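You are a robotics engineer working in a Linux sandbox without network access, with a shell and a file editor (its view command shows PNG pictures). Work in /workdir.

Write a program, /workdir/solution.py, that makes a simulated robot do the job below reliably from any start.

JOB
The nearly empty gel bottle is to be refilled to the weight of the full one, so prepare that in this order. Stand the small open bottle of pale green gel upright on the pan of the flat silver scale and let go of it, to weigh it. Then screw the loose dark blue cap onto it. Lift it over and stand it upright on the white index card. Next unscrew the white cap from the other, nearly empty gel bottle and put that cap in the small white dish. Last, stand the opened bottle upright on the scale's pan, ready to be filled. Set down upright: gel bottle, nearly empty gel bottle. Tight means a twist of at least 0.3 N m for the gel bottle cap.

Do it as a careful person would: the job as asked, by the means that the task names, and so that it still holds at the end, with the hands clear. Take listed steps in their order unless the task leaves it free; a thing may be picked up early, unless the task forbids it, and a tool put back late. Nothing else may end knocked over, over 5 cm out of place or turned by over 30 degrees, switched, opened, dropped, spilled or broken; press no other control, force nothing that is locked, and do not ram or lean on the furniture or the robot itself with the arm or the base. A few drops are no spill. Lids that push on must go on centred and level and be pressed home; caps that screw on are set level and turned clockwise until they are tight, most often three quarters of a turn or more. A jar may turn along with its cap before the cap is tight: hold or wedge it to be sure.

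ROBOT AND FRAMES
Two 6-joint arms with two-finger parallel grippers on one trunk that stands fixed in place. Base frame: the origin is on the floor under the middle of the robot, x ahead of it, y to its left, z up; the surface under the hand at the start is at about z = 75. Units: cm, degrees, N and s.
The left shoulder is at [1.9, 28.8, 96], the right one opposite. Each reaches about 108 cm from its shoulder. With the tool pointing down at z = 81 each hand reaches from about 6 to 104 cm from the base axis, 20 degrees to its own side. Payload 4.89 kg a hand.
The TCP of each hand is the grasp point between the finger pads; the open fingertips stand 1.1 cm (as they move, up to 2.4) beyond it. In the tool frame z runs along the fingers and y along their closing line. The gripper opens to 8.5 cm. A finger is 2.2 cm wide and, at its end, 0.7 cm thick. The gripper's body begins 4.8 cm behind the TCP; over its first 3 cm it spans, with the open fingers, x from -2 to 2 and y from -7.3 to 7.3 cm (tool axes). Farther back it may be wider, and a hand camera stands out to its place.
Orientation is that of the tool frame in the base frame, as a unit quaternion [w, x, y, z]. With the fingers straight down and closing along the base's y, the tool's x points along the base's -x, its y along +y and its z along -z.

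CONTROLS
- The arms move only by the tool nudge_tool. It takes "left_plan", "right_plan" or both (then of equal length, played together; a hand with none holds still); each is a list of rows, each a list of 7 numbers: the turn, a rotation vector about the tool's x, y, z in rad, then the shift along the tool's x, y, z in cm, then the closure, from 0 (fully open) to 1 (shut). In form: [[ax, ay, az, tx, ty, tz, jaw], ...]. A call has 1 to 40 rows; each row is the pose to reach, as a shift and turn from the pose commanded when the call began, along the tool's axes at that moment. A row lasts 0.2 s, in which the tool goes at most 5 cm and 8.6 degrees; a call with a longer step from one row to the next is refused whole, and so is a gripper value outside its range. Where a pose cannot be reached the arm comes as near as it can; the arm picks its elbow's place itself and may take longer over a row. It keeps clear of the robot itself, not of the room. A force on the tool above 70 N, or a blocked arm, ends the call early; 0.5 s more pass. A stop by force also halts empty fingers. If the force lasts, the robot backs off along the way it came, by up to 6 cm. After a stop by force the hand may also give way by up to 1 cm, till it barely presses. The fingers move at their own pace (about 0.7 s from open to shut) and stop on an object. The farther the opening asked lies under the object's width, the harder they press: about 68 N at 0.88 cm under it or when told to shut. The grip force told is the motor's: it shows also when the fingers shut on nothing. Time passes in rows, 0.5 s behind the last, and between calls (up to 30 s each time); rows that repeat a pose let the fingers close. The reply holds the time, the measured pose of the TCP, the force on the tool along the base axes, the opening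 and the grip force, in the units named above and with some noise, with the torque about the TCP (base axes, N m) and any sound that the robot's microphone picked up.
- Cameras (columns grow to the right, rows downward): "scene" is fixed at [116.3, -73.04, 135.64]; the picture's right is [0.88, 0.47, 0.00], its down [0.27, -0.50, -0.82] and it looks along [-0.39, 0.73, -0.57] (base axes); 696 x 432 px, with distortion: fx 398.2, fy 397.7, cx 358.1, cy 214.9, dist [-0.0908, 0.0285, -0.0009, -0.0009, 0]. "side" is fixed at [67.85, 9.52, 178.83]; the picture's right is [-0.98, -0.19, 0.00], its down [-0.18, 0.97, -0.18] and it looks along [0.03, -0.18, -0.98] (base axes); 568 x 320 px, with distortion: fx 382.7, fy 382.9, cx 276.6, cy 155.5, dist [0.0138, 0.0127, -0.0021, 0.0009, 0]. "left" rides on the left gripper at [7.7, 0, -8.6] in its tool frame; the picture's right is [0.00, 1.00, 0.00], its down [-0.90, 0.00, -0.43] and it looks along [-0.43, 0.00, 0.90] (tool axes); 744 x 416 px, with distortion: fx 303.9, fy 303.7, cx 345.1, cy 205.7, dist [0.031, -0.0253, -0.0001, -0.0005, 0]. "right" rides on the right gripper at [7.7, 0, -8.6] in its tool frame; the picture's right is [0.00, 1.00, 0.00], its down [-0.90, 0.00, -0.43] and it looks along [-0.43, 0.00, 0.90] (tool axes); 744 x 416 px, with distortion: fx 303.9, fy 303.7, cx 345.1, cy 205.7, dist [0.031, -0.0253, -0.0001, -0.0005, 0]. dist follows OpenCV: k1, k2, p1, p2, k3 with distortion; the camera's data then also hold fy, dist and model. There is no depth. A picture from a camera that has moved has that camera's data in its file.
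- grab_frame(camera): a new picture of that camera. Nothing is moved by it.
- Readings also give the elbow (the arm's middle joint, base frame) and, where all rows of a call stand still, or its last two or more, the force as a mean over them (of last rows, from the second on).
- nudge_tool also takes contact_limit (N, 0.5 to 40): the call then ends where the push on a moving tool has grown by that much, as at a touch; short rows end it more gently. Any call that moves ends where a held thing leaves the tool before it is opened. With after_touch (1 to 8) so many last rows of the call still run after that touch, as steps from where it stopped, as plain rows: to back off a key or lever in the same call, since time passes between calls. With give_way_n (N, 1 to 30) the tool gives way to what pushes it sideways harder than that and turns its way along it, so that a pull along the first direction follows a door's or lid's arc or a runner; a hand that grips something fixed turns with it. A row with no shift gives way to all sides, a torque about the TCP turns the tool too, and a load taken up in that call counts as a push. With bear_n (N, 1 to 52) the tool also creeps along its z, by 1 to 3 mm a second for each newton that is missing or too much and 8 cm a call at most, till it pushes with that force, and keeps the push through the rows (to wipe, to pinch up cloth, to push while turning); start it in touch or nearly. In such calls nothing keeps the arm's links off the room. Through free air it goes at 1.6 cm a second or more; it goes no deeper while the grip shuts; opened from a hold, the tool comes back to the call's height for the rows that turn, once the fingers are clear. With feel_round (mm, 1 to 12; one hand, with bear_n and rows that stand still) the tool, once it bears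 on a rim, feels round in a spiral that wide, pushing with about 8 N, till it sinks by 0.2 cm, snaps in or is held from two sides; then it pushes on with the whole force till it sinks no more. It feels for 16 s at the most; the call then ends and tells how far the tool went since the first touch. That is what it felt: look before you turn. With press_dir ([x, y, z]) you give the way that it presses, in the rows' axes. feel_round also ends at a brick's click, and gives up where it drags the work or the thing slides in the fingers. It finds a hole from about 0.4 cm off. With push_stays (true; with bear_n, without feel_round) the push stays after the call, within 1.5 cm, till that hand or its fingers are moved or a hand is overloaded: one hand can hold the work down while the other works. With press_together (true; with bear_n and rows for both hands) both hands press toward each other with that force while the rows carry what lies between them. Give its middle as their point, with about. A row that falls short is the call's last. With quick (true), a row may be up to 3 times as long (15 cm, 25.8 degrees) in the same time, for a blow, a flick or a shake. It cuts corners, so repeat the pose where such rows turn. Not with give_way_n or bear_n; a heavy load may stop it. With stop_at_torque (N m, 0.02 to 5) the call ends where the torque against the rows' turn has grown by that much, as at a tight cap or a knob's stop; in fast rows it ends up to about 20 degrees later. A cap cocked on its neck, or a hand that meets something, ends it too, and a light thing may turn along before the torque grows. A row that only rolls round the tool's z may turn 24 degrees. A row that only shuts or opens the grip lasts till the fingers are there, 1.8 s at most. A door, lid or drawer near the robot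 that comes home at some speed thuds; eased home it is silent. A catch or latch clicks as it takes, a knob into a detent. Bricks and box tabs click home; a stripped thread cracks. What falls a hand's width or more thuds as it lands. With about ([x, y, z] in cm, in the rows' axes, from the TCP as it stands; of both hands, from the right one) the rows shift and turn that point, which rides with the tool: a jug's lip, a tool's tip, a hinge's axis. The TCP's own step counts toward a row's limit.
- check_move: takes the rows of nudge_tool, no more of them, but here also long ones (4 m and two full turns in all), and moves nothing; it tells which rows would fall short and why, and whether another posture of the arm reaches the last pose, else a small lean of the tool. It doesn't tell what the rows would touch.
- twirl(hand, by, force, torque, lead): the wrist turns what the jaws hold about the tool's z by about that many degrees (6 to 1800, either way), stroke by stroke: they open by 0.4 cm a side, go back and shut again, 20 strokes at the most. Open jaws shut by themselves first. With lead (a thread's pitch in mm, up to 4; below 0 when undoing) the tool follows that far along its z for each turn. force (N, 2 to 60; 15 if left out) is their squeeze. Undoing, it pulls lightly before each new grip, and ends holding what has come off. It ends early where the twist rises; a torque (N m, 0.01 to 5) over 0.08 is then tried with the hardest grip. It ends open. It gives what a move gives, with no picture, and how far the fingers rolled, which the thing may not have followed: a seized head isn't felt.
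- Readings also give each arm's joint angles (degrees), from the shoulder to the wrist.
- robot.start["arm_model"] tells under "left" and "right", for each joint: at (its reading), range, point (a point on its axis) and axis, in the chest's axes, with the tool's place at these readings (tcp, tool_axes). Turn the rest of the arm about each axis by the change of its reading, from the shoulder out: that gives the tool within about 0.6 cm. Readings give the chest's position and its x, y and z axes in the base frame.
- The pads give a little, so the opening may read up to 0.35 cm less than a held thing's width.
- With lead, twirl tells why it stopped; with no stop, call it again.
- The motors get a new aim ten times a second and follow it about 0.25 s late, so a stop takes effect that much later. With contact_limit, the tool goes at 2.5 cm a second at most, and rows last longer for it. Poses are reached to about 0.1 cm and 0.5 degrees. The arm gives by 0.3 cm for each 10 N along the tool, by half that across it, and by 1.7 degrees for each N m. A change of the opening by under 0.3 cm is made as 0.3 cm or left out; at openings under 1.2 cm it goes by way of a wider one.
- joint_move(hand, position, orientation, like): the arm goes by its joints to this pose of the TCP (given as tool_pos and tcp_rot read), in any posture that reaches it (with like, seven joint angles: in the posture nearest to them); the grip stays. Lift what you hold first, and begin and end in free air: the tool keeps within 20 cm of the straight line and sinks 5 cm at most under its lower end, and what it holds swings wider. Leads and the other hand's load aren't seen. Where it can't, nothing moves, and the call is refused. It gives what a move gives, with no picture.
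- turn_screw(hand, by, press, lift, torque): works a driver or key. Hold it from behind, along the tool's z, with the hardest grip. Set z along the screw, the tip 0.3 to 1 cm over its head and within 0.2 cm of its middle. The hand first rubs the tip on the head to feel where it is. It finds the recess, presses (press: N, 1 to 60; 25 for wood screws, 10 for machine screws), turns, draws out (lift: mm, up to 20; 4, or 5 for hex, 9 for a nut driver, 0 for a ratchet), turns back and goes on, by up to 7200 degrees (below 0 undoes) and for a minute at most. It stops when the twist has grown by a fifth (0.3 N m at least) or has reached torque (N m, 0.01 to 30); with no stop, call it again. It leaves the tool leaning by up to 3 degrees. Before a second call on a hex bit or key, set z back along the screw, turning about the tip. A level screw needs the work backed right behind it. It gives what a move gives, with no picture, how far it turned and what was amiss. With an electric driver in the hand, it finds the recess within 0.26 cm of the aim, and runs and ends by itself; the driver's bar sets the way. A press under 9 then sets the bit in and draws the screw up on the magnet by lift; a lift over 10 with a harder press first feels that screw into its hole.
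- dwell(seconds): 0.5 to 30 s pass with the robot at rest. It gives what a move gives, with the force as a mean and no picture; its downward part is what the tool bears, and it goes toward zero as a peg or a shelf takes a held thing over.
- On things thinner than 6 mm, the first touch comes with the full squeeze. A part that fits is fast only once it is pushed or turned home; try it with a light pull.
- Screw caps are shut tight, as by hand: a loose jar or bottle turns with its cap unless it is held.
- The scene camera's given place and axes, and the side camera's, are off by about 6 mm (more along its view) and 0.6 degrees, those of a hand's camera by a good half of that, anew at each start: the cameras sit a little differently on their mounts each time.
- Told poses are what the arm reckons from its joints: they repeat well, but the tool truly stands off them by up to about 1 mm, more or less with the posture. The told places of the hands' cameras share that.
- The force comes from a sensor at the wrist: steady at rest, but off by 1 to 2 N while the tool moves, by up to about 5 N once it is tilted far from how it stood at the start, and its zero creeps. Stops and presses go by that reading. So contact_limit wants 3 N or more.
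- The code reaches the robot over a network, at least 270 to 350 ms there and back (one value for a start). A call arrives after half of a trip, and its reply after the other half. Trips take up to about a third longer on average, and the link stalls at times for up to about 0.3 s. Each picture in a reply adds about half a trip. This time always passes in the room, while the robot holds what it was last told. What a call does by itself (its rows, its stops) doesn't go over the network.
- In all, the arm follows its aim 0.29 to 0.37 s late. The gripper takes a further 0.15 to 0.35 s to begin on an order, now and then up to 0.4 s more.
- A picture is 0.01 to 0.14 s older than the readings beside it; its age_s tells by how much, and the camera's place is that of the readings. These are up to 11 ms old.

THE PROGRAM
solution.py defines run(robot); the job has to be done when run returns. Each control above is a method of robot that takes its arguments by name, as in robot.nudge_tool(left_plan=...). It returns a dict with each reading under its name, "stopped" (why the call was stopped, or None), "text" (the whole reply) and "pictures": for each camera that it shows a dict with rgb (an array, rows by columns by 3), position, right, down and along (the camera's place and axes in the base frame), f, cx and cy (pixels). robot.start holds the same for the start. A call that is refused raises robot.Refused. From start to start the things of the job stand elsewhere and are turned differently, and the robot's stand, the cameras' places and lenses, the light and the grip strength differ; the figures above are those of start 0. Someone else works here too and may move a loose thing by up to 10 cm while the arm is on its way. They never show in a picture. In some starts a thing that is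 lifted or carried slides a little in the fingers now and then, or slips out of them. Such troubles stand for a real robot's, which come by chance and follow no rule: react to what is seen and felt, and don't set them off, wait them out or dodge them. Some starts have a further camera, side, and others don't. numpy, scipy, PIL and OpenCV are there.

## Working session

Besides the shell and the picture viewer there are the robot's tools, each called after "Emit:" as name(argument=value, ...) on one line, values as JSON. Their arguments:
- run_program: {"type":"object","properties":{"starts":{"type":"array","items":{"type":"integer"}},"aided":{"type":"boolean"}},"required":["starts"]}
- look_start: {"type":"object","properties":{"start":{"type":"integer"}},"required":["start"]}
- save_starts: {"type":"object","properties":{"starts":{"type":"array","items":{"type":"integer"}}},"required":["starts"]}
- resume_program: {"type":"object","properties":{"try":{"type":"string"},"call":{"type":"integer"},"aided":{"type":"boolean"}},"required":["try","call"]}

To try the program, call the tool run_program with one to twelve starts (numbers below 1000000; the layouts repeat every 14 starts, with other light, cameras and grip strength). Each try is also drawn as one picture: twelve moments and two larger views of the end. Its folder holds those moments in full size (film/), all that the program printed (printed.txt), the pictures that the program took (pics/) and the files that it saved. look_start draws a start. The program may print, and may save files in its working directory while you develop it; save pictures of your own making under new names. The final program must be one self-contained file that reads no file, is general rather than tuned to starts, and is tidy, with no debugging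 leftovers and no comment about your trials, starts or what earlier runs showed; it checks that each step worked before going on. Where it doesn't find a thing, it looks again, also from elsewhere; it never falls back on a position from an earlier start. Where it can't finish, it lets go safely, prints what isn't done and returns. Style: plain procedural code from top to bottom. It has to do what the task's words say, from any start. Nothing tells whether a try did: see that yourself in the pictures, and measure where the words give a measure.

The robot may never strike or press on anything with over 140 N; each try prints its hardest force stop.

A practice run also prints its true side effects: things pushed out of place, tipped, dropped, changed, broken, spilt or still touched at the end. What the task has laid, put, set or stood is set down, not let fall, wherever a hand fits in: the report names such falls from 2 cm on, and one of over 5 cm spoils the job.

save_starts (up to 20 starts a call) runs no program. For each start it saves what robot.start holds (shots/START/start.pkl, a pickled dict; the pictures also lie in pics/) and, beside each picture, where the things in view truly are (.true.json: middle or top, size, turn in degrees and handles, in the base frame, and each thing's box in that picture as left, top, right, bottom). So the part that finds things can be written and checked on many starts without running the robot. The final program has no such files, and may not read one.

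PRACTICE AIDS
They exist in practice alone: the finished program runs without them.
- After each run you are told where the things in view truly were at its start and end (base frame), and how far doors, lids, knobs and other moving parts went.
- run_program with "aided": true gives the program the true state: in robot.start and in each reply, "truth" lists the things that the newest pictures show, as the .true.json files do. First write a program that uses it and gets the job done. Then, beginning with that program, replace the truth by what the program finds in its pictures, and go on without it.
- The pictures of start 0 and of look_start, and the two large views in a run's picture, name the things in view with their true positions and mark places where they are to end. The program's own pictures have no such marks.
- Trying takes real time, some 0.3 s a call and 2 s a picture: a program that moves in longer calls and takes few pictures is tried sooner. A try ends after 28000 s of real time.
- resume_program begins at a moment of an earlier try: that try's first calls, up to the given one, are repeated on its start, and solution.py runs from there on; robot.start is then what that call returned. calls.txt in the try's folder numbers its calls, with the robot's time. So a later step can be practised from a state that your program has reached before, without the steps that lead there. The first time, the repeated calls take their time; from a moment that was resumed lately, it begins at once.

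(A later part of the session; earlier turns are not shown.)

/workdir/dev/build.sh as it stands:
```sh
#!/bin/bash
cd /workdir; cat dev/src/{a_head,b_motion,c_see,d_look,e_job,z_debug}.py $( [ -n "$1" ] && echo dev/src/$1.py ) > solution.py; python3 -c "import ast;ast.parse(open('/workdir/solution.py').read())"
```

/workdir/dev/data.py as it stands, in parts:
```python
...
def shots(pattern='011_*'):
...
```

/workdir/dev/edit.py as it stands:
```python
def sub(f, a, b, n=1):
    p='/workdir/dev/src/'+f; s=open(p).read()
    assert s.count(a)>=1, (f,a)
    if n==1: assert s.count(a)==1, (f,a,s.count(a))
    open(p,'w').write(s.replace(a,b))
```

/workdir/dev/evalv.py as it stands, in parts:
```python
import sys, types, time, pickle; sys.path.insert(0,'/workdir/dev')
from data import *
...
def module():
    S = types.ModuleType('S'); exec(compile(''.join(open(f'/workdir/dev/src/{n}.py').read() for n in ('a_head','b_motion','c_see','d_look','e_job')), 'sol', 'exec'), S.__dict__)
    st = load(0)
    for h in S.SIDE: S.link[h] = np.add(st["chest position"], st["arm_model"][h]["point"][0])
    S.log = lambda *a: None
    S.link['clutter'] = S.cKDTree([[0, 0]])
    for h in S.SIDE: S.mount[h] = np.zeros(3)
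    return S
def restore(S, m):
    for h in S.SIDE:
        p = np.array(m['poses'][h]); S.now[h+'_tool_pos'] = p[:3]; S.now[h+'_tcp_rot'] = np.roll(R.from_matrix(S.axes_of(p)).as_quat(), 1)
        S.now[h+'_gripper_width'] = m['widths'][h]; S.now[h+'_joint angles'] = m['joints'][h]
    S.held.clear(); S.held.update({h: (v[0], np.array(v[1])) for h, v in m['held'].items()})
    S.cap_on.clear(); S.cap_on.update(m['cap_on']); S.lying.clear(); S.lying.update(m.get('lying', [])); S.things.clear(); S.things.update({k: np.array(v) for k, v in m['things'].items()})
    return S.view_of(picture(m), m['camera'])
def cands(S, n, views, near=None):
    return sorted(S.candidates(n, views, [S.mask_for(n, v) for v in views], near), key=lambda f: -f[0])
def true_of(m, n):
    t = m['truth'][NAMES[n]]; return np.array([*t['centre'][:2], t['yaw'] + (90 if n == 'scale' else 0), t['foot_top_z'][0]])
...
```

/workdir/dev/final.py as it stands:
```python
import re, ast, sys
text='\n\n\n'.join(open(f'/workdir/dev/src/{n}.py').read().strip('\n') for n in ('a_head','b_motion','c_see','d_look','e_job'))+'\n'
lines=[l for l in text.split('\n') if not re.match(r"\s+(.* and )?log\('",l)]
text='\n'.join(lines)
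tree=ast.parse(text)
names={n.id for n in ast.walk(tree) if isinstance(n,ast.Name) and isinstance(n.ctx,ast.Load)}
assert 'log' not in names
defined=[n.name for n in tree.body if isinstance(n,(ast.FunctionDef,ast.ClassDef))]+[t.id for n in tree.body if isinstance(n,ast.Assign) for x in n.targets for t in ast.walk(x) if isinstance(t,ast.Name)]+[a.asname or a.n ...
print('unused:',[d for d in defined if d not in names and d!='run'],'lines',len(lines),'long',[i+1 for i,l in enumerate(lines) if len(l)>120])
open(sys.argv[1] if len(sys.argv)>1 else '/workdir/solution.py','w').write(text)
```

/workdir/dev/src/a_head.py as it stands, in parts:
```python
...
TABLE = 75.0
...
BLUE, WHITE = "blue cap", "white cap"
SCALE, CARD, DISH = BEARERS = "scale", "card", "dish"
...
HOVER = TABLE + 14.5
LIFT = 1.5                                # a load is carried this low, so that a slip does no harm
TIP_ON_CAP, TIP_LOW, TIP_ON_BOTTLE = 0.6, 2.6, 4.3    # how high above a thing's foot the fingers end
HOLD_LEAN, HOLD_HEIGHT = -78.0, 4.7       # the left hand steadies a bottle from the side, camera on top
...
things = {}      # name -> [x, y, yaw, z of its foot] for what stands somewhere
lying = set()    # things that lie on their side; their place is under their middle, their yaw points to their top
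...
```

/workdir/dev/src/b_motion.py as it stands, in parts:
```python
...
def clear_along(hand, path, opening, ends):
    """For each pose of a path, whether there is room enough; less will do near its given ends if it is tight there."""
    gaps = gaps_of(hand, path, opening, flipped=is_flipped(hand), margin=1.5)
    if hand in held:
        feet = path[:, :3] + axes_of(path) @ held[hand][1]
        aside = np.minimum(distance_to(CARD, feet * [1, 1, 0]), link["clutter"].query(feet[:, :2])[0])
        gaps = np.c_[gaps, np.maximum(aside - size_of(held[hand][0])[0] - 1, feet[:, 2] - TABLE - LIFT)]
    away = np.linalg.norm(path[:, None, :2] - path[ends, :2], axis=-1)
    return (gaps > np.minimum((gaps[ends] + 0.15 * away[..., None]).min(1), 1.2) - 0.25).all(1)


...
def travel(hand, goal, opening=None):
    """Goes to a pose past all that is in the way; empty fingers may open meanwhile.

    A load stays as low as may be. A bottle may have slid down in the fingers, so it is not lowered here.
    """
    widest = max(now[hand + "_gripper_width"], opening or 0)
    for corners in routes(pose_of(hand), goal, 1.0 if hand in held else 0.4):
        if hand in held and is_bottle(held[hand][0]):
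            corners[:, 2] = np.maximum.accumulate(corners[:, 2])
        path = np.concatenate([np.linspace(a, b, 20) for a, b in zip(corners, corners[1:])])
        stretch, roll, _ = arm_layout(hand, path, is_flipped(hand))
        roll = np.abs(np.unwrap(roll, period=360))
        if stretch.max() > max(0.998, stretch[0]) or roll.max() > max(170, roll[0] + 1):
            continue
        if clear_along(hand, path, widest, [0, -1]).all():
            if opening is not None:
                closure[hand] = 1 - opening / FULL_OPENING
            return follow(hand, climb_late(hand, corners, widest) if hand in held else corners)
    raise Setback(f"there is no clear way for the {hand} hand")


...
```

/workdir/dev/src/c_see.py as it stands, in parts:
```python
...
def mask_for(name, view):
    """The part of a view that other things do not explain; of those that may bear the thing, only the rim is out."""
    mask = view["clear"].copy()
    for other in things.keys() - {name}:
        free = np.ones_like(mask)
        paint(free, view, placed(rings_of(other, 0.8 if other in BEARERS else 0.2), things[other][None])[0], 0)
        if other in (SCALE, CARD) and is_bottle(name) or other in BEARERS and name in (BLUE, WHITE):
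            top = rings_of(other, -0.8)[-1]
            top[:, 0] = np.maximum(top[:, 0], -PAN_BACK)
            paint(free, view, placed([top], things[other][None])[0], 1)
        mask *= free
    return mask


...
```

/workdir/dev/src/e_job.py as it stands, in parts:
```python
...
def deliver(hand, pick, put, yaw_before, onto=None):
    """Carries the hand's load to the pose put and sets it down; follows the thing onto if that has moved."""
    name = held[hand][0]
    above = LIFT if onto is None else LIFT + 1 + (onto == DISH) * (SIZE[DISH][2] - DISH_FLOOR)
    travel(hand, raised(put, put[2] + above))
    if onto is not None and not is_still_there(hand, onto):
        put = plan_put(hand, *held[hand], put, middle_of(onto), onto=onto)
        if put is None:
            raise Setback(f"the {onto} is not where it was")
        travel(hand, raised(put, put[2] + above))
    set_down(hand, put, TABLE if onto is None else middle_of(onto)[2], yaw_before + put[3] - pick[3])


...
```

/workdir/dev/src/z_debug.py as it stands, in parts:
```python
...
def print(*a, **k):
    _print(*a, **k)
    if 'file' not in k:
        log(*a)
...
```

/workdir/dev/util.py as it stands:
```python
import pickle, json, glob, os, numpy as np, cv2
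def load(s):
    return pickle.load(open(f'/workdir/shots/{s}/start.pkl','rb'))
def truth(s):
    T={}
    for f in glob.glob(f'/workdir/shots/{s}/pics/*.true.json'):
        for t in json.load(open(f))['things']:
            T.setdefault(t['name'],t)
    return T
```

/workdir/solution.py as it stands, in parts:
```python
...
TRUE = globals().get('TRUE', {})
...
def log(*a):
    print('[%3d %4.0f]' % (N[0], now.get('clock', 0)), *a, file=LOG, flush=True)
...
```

```bash
cd /workdir && python3 - <<'EOF'
import sys; sys.path.insert(0,'/workdir/dev')
from edit import sub
sub('a_head.py','''LIFT = 1.5                                # a load is carried this low, so that a slip does no harm
''','''LIFT = 2.0                                # a load is carried this high: room to slide down, and not far to fall
FLAT = 1.5                                # cables and the like are taken to be this high
''')
sub('b_motion.py','feet[:, 2] - TABLE - LIFT)]','feet[:, 2] - TABLE - FLAT)]')
sub('b_motion.py','corners[:, 2] = np.maximum.accumulate(corners[:, 2])','corners[1:, 2] = corners[:, 2].max()')
sub('b_motion.py','so it is not lowered here.','so it crosses level and stays up.')
sub('e_job.py','LIFT + 1 + (onto == DISH)','LIFT + 0.5 + (onto == DISH)')
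sub('c_see.py','''    """The part of a view that other things do not explain; of those that may bear the thing, only the rim is out."""
    mask = view["clear"].copy()
    for other in things.keys() - {name}:''','''    """The part of a view that other things do not explain.

    Of those that may bear the thing only the rim is out, and nothing on the card looks like the blue cap.
    """
    mask = view["clear"].copy()
    for other in things.keys() - {name, CARD if name == BLUE else None}:''')
EOF
cat > dev/w9.py <<'EOF'
import sys; sys.path.insert(0,'/workdir/dev')
from evalv import *
S=module()
for run,ks in (('026_start57',[17,18,19,20,21,28,29,33]),('026_start89',[14,19,20,21,22,23])):
    ms=shots(run)
    for k in ks:
        m=ms[k]; v=restore(S,m); t=true_of(m,S.BLUE); S.lying.clear(); a=cands(S,S.BLUE,[v],S.things[S.BLUE]); S.lying.add(S.BLUE); b=cands(S,S.BLUE,[v],S.things[S.BLUE])
        print(run[-2:],k,'stand %.2f'%a[0][0],np.round(a[0][1][:2]-t[:2],1),'next %.2f'%max([s for s,p in a if np.linalg.norm(p[:2]-t[:2])>2]+[0]),'lie %.2f'%b[0][0])
EOF
export OMP_NUM_THREADS=1 OPENBLAS_NUM_THREADS=1; python3 dev/w9.py; timeout 500 python3 dev/mock.py all 0 2 2>&1 | cut -c1-170
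```

```text
57 17 stand 0.65 [0.1 0.2] next 0.05 lie 0.45
57 18 stand 0.66 [-0.4  0.1] next 0.04 lie 0.46
57 19 stand 0.66 [-0.1  0.2] next 0.08 lie 0.51
57 20 stand 0.87 [0.2 0.2] next 0.05 lie 0.67
57 21 stand 0.90 [0.2 0.1] next 0.05 lie 0.44
57 28 stand 0.96 [-0.5  0.1] next 0.03 lie 0.48
57 29 stand 0.89 [-0.3  0.2] next 0.04 lie 0.47
57 33 stand 0.60 [-0.1  0.1] next 0.00 lie 0.44
89 14 stand 1.00 [0.1 0. ] next 0.05 lie 0.52
89 19 stand 0.70 [ 0.1 -0.1] next 0.05 lie 0.51
89 20 stand 1.00 [0.1 0. ] next 0.05 lie 0.52
89 21 stand 0.70 [ 0.1 -0.1] next 0.05 lie 0.50
89 22 stand 1.00 [0.1 0. ] next 0.06 lie 0.52
89 23 stand 0.69 [ 0.1 -0.1] next 0.06 lie 0.49
1 1 t=537 calls=173 pics=32 high=22 carries=6 [0.3 0.4 0.1] [] []
0 0 t=521 calls=168 pics=32 high=16 carries=6 [0.2 0.1 0.1] [] []
3 3 t=509 calls=163 pics=30 high=20 carries=5 [0.1 0.2 0.7] [] []
2 2 t=538 calls=172 pics=32 high=14 carries=6 [0.6 0.6 0.1] [] []
5 5 t=528 calls=173 pics=32 high=23 carries=6 [0.4 0.2 0.2] [] []
4 4 t=527 calls=169 pics=32 high=20 carries=6 [0.4 0.3 0.3] [] []
6 6 t=549 calls=179 pics=35 high=19 carries=6 [0.2 0.1 0.4] [] ['Setback: the dish is not where it was.']
7 7 t=580 calls=189 pics=34 high=22 carries=8 [0.2 0.1 0.1] [] []
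8 8 t=537 calls=172 pics=32 high=19 carries=6 [0.5 0.5 0.3] [] []
9 9 t=512 calls=167 pics=32 high=23 carries=6 [0.3 0.2 0.3] [] []
10 10 t=540 calls=174 pics=32 high=22 carries=6 [0.1 0.1 0.3] [] []
11 11 t=504 calls=167 pics=32 high=20 carries=6 [0.2 0.2 0.1] [] []
12 12 t=483 calls=158 pics=30 high=15 carries=5 [0.4 0.2 0.3] [] []
13 13 t=537 calls=174 pics=32 high=16 carries=6 [0.3 0.2 0.8] [] []
0 100 t=531 calls=170 pics=32 high=20 carries=6 [0.2 0.3 0.3] ['(moved card)'] []
1 101 t=574 calls=191 pics=37 high=18 carries=7 [0.2 0.3 0.4] ['(moved nearly empty bottle)'] ['Setback: the full bottle, or something near it, is not where it was.']
2 102 t=535 calls=174 pics=33 high=15 carries=6 [0.2 0.2 0.5] ['(moved blue cap)'] []
3 103 t=513 calls=169 pics=33 high=17 carries=5 [0.4 0.4 0.5] ['(moved blue cap)'] ['Setback: the blue cap, or something near it, is not where it was.']
4 104 t=526 calls=171 pics=33 high=19 carries=6 [0.  0.1 0. ] ['(moved card)'] []
5 105 t=527 calls=173 pics=32 high=22 carries=6 [0.1 0.3 0.3] ['(moved nearly empty bottle)'] []
6 106 t=649 calls=212 pics=39 high=18 carries=7 [0.1 0.3 0.2] ['(moved blue cap)'] ['Setback: the fingers missed the blue cap.']
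7 107 t=597 calls=195 pics=37 high=21 carries=8 [0.3 0.6 0.4] ['(moved full bottle)'] ['Setback: there is no way to put the white cap down.']
8 108 t=544 calls=174 pics=33 high=21 carries=6 [0.3 0.5 0.6] ['(moved full bottle)'] []
9 109 t=503 calls=166 pics=32 high=21 carries=6 [0.3 0.2 0.3] ['(moved blue cap)'] []
10 110 t=545 calls=176 pics=33 high=21 carries=6 [0.3 0.2 0.1] ['(moved blue cap)'] []
11 111 t=511 calls=173 pics=35 high=17 carries=6 [0.2 0.2 0.1] ['(moved blue cap)'] ['Setback: the blue cap, or something near it, is not where it was.']
12 112 t=494 calls=161 pics=31 high=15 carries=5 [0.2 0.2 0.4] ['(moved full bottle)'] []
13 113 t=561 calls=186 pics=36 high=16 carries=7 [0.5 0.6 0.4] ['(moved nearly empty bottle)', 'hit left nearly empty bottle'] ['Setback: the fingers did not close on the
```

```bash
cd /workdir && grep -n "high\|moved\|'hit" dev/mock.py | cut -c1-260
```

```text
16:        s.on = {S.WHITE: S.EMPTY}; s.clock = 0; s.calls = 0; s.pics = 0; s.notes = []; s.grip = {}; s.high = 0
76:                if g < -0.1: s.notes.append(f'hit {h} {k}')
89:                if ok: s.obj[k][:2] = new; s.notes.append(f'(moved {k})'); break
106:                if -under > 3.5: s.high += 0.2
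136:    print(start, seed, f't={r.clock:.0f} calls={r.calls} pics={r.pics} high={r.high:.0f} carries={sum("carry" in l for l in lines)}', np.round(d, 1), list(dict.fromkeys(r.notes))[:6], [l for l in lines if l.startswith(('Setback', 'Not done'))][:4], flush=T
```

```bash
cd /workdir && sed -n 78,108p dev/mock.py | cut -c1-220; sed -n 120,150p dev/mock.py | cut -c1-200; export OMP_NUM_THREADS=1; python3 dev/mock.py 13 113 2>&1 | cut -c1-150 | tail -32
```

```text
        if (c[0, :20, 2] - r[:20]).min() < 75 - 0.2: s.notes.append(f'table {h} {pose[0].round()}')
        o = 'left' if h == 'right' else 'right'
        c2, r2 = S.balls_of(o, s.pose(o)[None], s.w[o], o == 'left' and s.flip)
        if (np.linalg.norm(c[0, :, None] - c2[0], axis=-1) - r[:, None] - r2).min() < -0.3: s.notes.append('arms')
        if s.move and np.linalg.norm(s.obj[s.move[0]][[0, 1, 3]] - s.p[h]) < s.move[1]:
            k = s.move[0]; s.move = None; pts = np.array([o[:2] for o in s.obj.values()])
            for _ in range(200):
                new = s.obj[k][:2] + s.rng.uniform(3, 10) * S.unit(s.rng.uniform(0, 360))
                keep = dict(S.things); S.things.clear(); S.things.update(s.obj)
                ok = all(S.distance_to(n, np.r_[new, 75]) > S.SIZE[k][0] + 2 for n in s.obj if n != k and n not in s.on) and pts[:, 0].min() - 2 < new[0] < pts[:, 0].max() + 2
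                S.things.clear(); S.things.update(keep)
                if ok: s.obj[k][:2] = new; s.notes.append(f'(moved {k})'); break
    def sync(s):
        for h, (k, foot, yaw) in s.grip.items():
            if k not in s.on: s.obj[k][[0, 1, 3]] = s.p[h] + s.R[h] @ foot; s.obj[k][2] = s.pose(h)[3] + yaw
        for k, b in s.on.items(): s.obj[k] = s.obj[b] + [0, 0, 0, 7.6]
    def nudge_tool(s, left_plan=None, right_plan=None, contact_limit=None, bear_n=None, feel_round=None, **k):
        h = 'left' if left_plan else 'right'; rows = np.array(left_plan or right_plan); p0, R0 = s.p[h].copy(), s.R[h].copy(); S = s.S
        if len(rows) > 40: raise s.Refused('rows')
        full = np.r_[np.zeros((1, 7)), rows]; d = np.diff(full, axis=0)
        if np.linalg.norm(d[:, 3:6], axis=1).max() > 5 or np.degrees(np.linalg.norm(d[:, :3], axis=1).max()) > 8.6 or not (0 <= rows[:, 6].min() and rows[:, 6].max() <= 1): raise s.Refused('step')
        if feel_round:
            o = s.obj[s.grip[h][0]]; b = s.obj[S.FULL]; s.p[h] += np.r_[b[:2] - o[:2], b[3] + 8 - o[3]]; s.sync(); s.clock += 8; return s.reply('felt')
        s.jaws(h, 8.5 * (1 - rows[0, 6])); s.force = np.zeros(3)
        for row in rows:
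            s.p[h] = p0 + R0 @ row[3:6]; s.R[h] = R0 @ R.from_rotvec(row[:3]).as_matrix(); s.clock += 0.2; s.sync(); s.check(h)
            if h in s.grip and s.grip[h][0] not in s.on:
                k = s.grip[h][0]; under = s.surface(k) - s.obj[k][3]
                if -under > 3.5: s.high += 0.2
                if under > 0.02 and contact_limit:
                    s.p[h][2] += under; s.sync(); return s.reply('the push rose as much as was asked')
        for a in range(0, 360, 15):
            s.R[hand] = R0 @ R.from_euler('z', a, degrees=True).as_matrix(); n = len(s.notes); s.check(hand); s.notes[n:] = ['twirl ' + x for x in s.notes[n:] if 'reach' not in x]
        s.R[hand] = R0
        if by > 0: return s.reply('the twist at the wrist rose', **{'fingers rolled': 500.0})
        k = min(s.on, key=lambda k: np.linalg.norm(s.obj[k][:2] - pose[:2])); del s.on[k]; s.obj[k][3] += 0.6; s.p[hand][2] += 0.6; s.jaws(hand, 1.9)
        return s.reply('it has come off its thread and is still held', **{'fingers rolled': -570.0})
def trial(start, seed=0, trouble=False, verbose=False):
    S = types.ModuleType('S'); exec(compile(SRC, 'sol', 'exec'), S.__dict__)
    S.mouth_is_at_top = lambda hand: False; S.RNG = np.random.default_rng(seed); S.BIAS = {h: S.RNG.normal(0, 0.2, 3) for h in S.SIDE}
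    r = Robot(start, S, seed, trouble); np.set_printoptions(precision=1, suppress=True, linewidth=200)
    if r.washer: S.TRUE['large steel washer'] = r.washer
    S.log = lambda *a: print('[%4.0f]' % r.clock, *a)
    buf = io.StringIO()
    with contextlib.redirect_stdout(sys.stdout if verbose else buf): S.run(r)
    lines = buf.getvalue().replace("] carry", "]  carry").split('\n'); o = r.obj
    d = [np.linalg.norm(o[a][:2] - o[b][:2] - (1.8 * S.unit(o[b][2]) if b == S.SCALE else 0)) for a, b in ((S.FULL, S.CARD), (S.WHITE, S.DISH), (S.EMPTY, S.SCALE))]
    print(start, seed, f't={r.clock:.0f} calls={r.calls} pics={r.pics} high={r.high:.0f} carries={sum("carry" in l for l in lines)}', np.round(d, 1), list(dict.fromkeys(r.notes))[:6], [l for l in line
if __name__ == '__main__':
    if sys.argv[1] == 'all':
        from multiprocessing import Pool
        seeds = range(int(sys.argv[2]), int(sys.argv[3]))
        with Pool(2) as p: p.starmap(trial, [(st, 100 * sd + st, sd > 0) for sd in seeds for st in range(14)], chunksize=1)
    else: trial(int(sys.argv[1]), int(sys.argv[2]), int(sys.argv[2]) >= 100, True)
[  92] set down full bottle [74.  2. 75.] surface 75.0
[ 139] holder 2.5030066292478197 50 [0.0, 0.0, 0.0]
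[ 177] cap foot [0. 0. 8.]
[ 179] wiggle 0.0 0.0
[ 180] wiggle 0.0 0.0
[ 182] wiggle -6.0 -0.0
[ 184] wiggle 6.0 -0.0
[ 185] wiggle 0.0 0.0
[ 234] twirl 1000 [74.0, 2.0, 85.89999999999999] 3.3 {'stopped': 'the twist at the wrist rose', 'fingers rolled': 500.0}
[ 236] DONE screw the blue cap onto it
[ 259] carry full bottle card right [ 74.    2.   81.6 360.    0. ] [ 66.4 -47.4  81.8 345.    0. ]
[ 284] set down full bottle [ 66.4 -47.4  75.2] surface 75.15
[ 292] DONE stand it on the card
[ 292] spot [57.  4. 75.] 150
[ 299] carry nearly empty bottle None left [ 54.2  11.2  81.6 319.4   0. ] [ 57.    4.   81.6 330.    0. ]
Setback: the fingers did not close on the nearly empty bottle.
[ 315] MOVED nearly empty bottle [ 54.2  11.2 139.4  75. ] [ 57.4  17.1 134.4  75. ]
[ 320] spot [57.  4. 75.] 150
[ 320] carry nearly empty bottle None left [ 57.2  16.7  81.6 320.2   0. ] [ 57.    4.   81.6 330.    0. ]
[ 338] set down nearly empty bottle [57.  4. 75.] surface 75.0
[ 384] holder 2.508620487110162 50 [0.0, 0.0, 0.0]
[ 444] twirl -1100 [57.0, 4.0, 86.1] 2.3 {'stopped': 'it has come off its thread and is still held', 'fingers rolled': -570.0}
[ 447] DONE unscrew the white cap
[ 458] set down white cap [74. -1. 75.] surface 75.0
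[ 486] carry white cap dish right [73.7 -1.1 78.1 22.5 15. ] [95.9 -7.9 78.5 15.  15. ]
[ 510] set down white cap [96.3 -7.8 75.7] surface 75.4
[ 519] DONE put the white cap in the dish
[ 528] carry nearly empty bottle scale left [ 57.    4.   79.9 330.    0. ] [ 74.4  20.1  81.7 352.5   0. ]
[ 549] set down nearly empty bottle [74.4 20.1 76.8] surface 76.8
[ 557] DONE stand the opened bottle on the scale
The job is done.
13 113 t=561 calls=186 pics=36 high=16 carries=0 [0.5 0.6 0.4] ['(moved nearly empty bottle)', 'hit left nearly empty bottle'] []
```

```bash
cd /workdir && cat dev/mkresume.py | cut -c1-260; cat dev/src/x_resume.py | cut -c1-200 | head -24; sed -n '92,101p' runs/026_start57/replies.txt | cut -c1-120; head -2 runs/026_start57/log.txt
```

```text
"""python3 dev/mkresume.py run picture_index first_step 'python code for extra state'"""
import sys; sys.path.insert(0,'/workdir/dev')
A=sys.argv[1:]; sys.argv=sys.argv[:1]
from evalv import *
S=module(); ms=shots(A[0])
views=[restore(S,m) for m in ms[:3]]; restore(S,ms[3]); outline=[p[:2].tolist() for p in S.things.values()]
c=S.clutter_in(views); m=ms[int(A[1])]
open('/workdir/dev/src/x_resume.py','w').write(f'''
_attempt = attempt
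SKIP = [{int(A[2])}]
def attempt(step):
    if SKIP[0] == {int(A[2])}:
        link["clutter"] = cKDTree(np.array({np.round(c,1).tolist()}))
        link["outline"] = np.array({outline})
        things.update({{k: np.array(v) for k, v in {m['things']!r}.items()}})
        cap_on.clear(); cap_on.update({m['cap_on']!r})
        for h in SIDE:
            closure[h] = 1 - (1.6 if now[h + "_grasp_force"] > 15 else now[h + "_gripper_width"]) / FULL_OPENING
        {A[3]}
    if SKIP[0] > 0:
        SKIP[0] -= 1
        return True
    return _attempt(step)
''')

_attempt = attempt
SKIP = [2]
def attempt(step, tries):
    if SKIP[0] == 2:
        link["clutter"] = cKDTree(np.array([[100.9, -66.6], [99.5, -65.9], [100.2, -65.9], [100.9, -65.9], [98.1, -65.2], [98.8, -65.2], [99.5, -65.2], [100.2, -65.2], [52.6, -64.5], [96.7, -64.5], [9
        link["outline"] = np.array([[70.0, 23.700000000000003], [75.6, -4.6], [93.1, -4.1], [58.00000000000007, -1.2999999999997527], [74.30000000000014, 7.200000000000281], [81.60000000000018, -15.89
        things.update({k: np.array(v) for k, v in {'scale': [70.09999999999998, 23.500000000000004, 1.0, 75.0], 'card': [75.6, -4.6, 149.0, 75.0], 'dish': [93.1, -4.1, 0.0, 75.0], 'nearly empty bottle
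        cap_on.clear(); cap_on.update({'nearly empty bottle': 'white cap'})
        for h in SIDE:
            closure[h] = 1 - (1.6 if now[h + "_grasp_force"] > 15 else now[h + "_gripper_width"]) / FULL_OPENING
        steadied.append(FULL); upset.add(BLUE); well_known.add(FULL); things[BLUE]=things[FULL].copy()
    if SKIP[0] > 0:
        SKIP[0] -= 1
        return True
    return _attempt(step, tries)
92 nudge_tool 272.3 travel>follow>play>set_jaws right [76.89 -8.7  89.58 -2.06 -0.11] w 1.56 g 0.0 F [0.3, -0.6, 0.4] T 
93 nudge_tool 277.1 travel>follow>play>play right [ 50.02 -45.01 108.     0.11  -0.34] w 8.51 g 0.1 F [0.6, -0.2, -0.1] 
94 nudge_tool 279.1 screw_on_blue_cap>stand_up>unclamp>set_jaws left [ 65.39   6.47  79.64 149.68 -77.87] w 6.0 g 0.0 F 
95 nudge_tool 281.4 glide>follow>play>play left [ 65.33   6.52  89.57 149.63 -77.9 ] w 6.0 g 0.1 F [-0.2, 0.0, -0.9] T [
96 nudge_tool 284.8 travel>follow>play>play left [ 54.96  27.99 101.86 149.85 -78.26] w 8.47 g 0.0 F [-0.1, -0.6, -0.7] 
97 joint_move 288.5 inspect>call_up>park>flip_left_wrist left [ 55.    27.95 101.98   0.     0.11] w 8.47 g 0.2 F [-1.2,
98 nudge_tool 291.1 travel>follow>play>play left [ 50.    42.08 108.02  -0.     0.  ] w 8.47 g 0.0 F [-0.8, -0.9, -0.1] 
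99 nudge_tool 296.2 travel>follow>play>play right [80.79 -8.79 91.27  0.11  0.11] w 8.51 g 0.1 F [0.2, -0.7, -0.1] T [0.
100 grab_frame 296.2 screw_on_blue_cap>stand_up>inspect>take_view right [80.79 -8.79 91.27  0.11  0.11] w 8.51 g 0.1 F [
101 nudge_tool 302.3 travel>follow>play>play right [ 75.68 -13.2  104.39  74.89  -0.12] w 8.51 g 0.1 F [0.1, -0.6, 0.1] 
[  7   13] mount [-0.25  0.   -0.5 ]
[  7   13] DONE find the things
```

```bash
cd /workdir && export OMP_NUM_THREADS=1; python3 dev/mkresume.py 026_start57 17 2 'upset.add(BLUE); mount["right"]=np.array([-0.25,0,-0.5])' && dev/build.sh x_resume && echo built
```

```text
built
```

Emit:
resume_program(try="026_start57", call=98, aided=true)

```text
start 57: the program ran to its end; ended at 830 s after 164 calls; force stops 0; side effects: none; picture: runs/027_start57/film.png
truly, at the start (base frame, cm): hand gel bottle middle [74.4, 7.1, 79.4], turned -138.0 degrees; parts scale pan top [71.8, 24.0, 76.8], turned -90.0 degrees; index card middle [76.1, -5.0, 75.1], turned -31.0 degrees; nearly empty gel bottle middle [57.9, -1.7, 79.4], turned 108.0 degrees; white gel bottle cap middle [57.9, -1.7, 83.6], turned 108.0 degrees; small dish middle [94.2, -4.4, 76.3], turned 144.0 degrees; parts scale tare button middle [61.4, 18.5, 76.9], slid to -0.0 (shut 0.0, open 0.2); white press top middle [57.9, -1.7, 85.0], turned to 0.0 degrees (shut 0.0, open 20.0); parts scale middle [70.0, 24.0, 75.9], turned -90.0 degrees; blue press top middle [82.0, -16.0, 77.4], turned to 0.0 degrees (shut 0.0, open 20.0); gel bottle cap middle [82.0, -16.0, 76.0], turned -90.0 degrees
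truly, at the end (base frame, cm): hand gel bottle middle [76.0, -5.0, 79.7], turned -165.0 degrees; parts scale pan top [71.8, 24.0, 76.8], turned -90.0 degrees; index card middle [76.2, -5.1, 75.1], turned -30.0 degrees; nearly empty gel bottle middle [72.0, 23.4, 81.2], turned -5.0 degrees; white gel bottle cap middle [93.9, -4.3, 76.4], turned 11.0 degrees; small dish middle [94.2, -4.4, 76.3], turned 144.0 degrees; parts scale tare button middle [61.4, 18.5, 76.9], slid to -0.0 (shut 0.0, open 0.2); parts scale middle [70.0, 24.0, 75.9], turned -90.0 degrees
truly, parts that move: parts scale tare button slides from 0 (shut) to 2 (open) mm: -0 at the start, -0 to -0 on the way, -0 at the end; white press top turns from 0 (shut) to 20 (open) degrees: 0 at the start, 0 to 0 on the way, 0 at the end; blue press top turns from 0 (shut) to 20 (open) degrees: 0 at the start, 0 to 0 on the way, 0 at the end; test button slides from 0 (shut) to 2 (open) mm: -0 at the start, -0 to -0 on the way, -0 at the end
The job is done.
```

```bash
cd /workdir && python3 dev/final.py && cp solution.py dev/solution_v3.py && grep -c "log(\|TRUE\|open(" solution.py; sed -n 8,56p solution.py | cut -c1-130 | grep -n "LIFT\|FLAT\|LOOKOUTS\|mount\|SURE"
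```

```text
unused: [] lines 1323 long []
1
19:SURE = {FULL: 0.4, EMPTY: 0.4, BLUE: 0.45, WHITE: 0.6, SCALE: 0.38, CARD: 0.55, DISH: 0.45}    # least score of a find
20:SURE_LYING = {FULL: 0.72, EMPTY: 0.72, BLUE: 0.62, WHITE: 0.55}
28:LOOKOUTS = [(60, -28, 0), (60, 0, 0), (66, 4, 50), (72, -30, 70), (70, 2, -40), (72, -45, 20)]    # x, y, heading
31:LIFT = 2.0                                # a load is carried this high: room to slide down, and not far to fall
32:FLAT = 1.5                                # cables and the like are taken to be this high
39:mount = {}       # how far each hand's camera sits from its told place, along the camera's own axes
```

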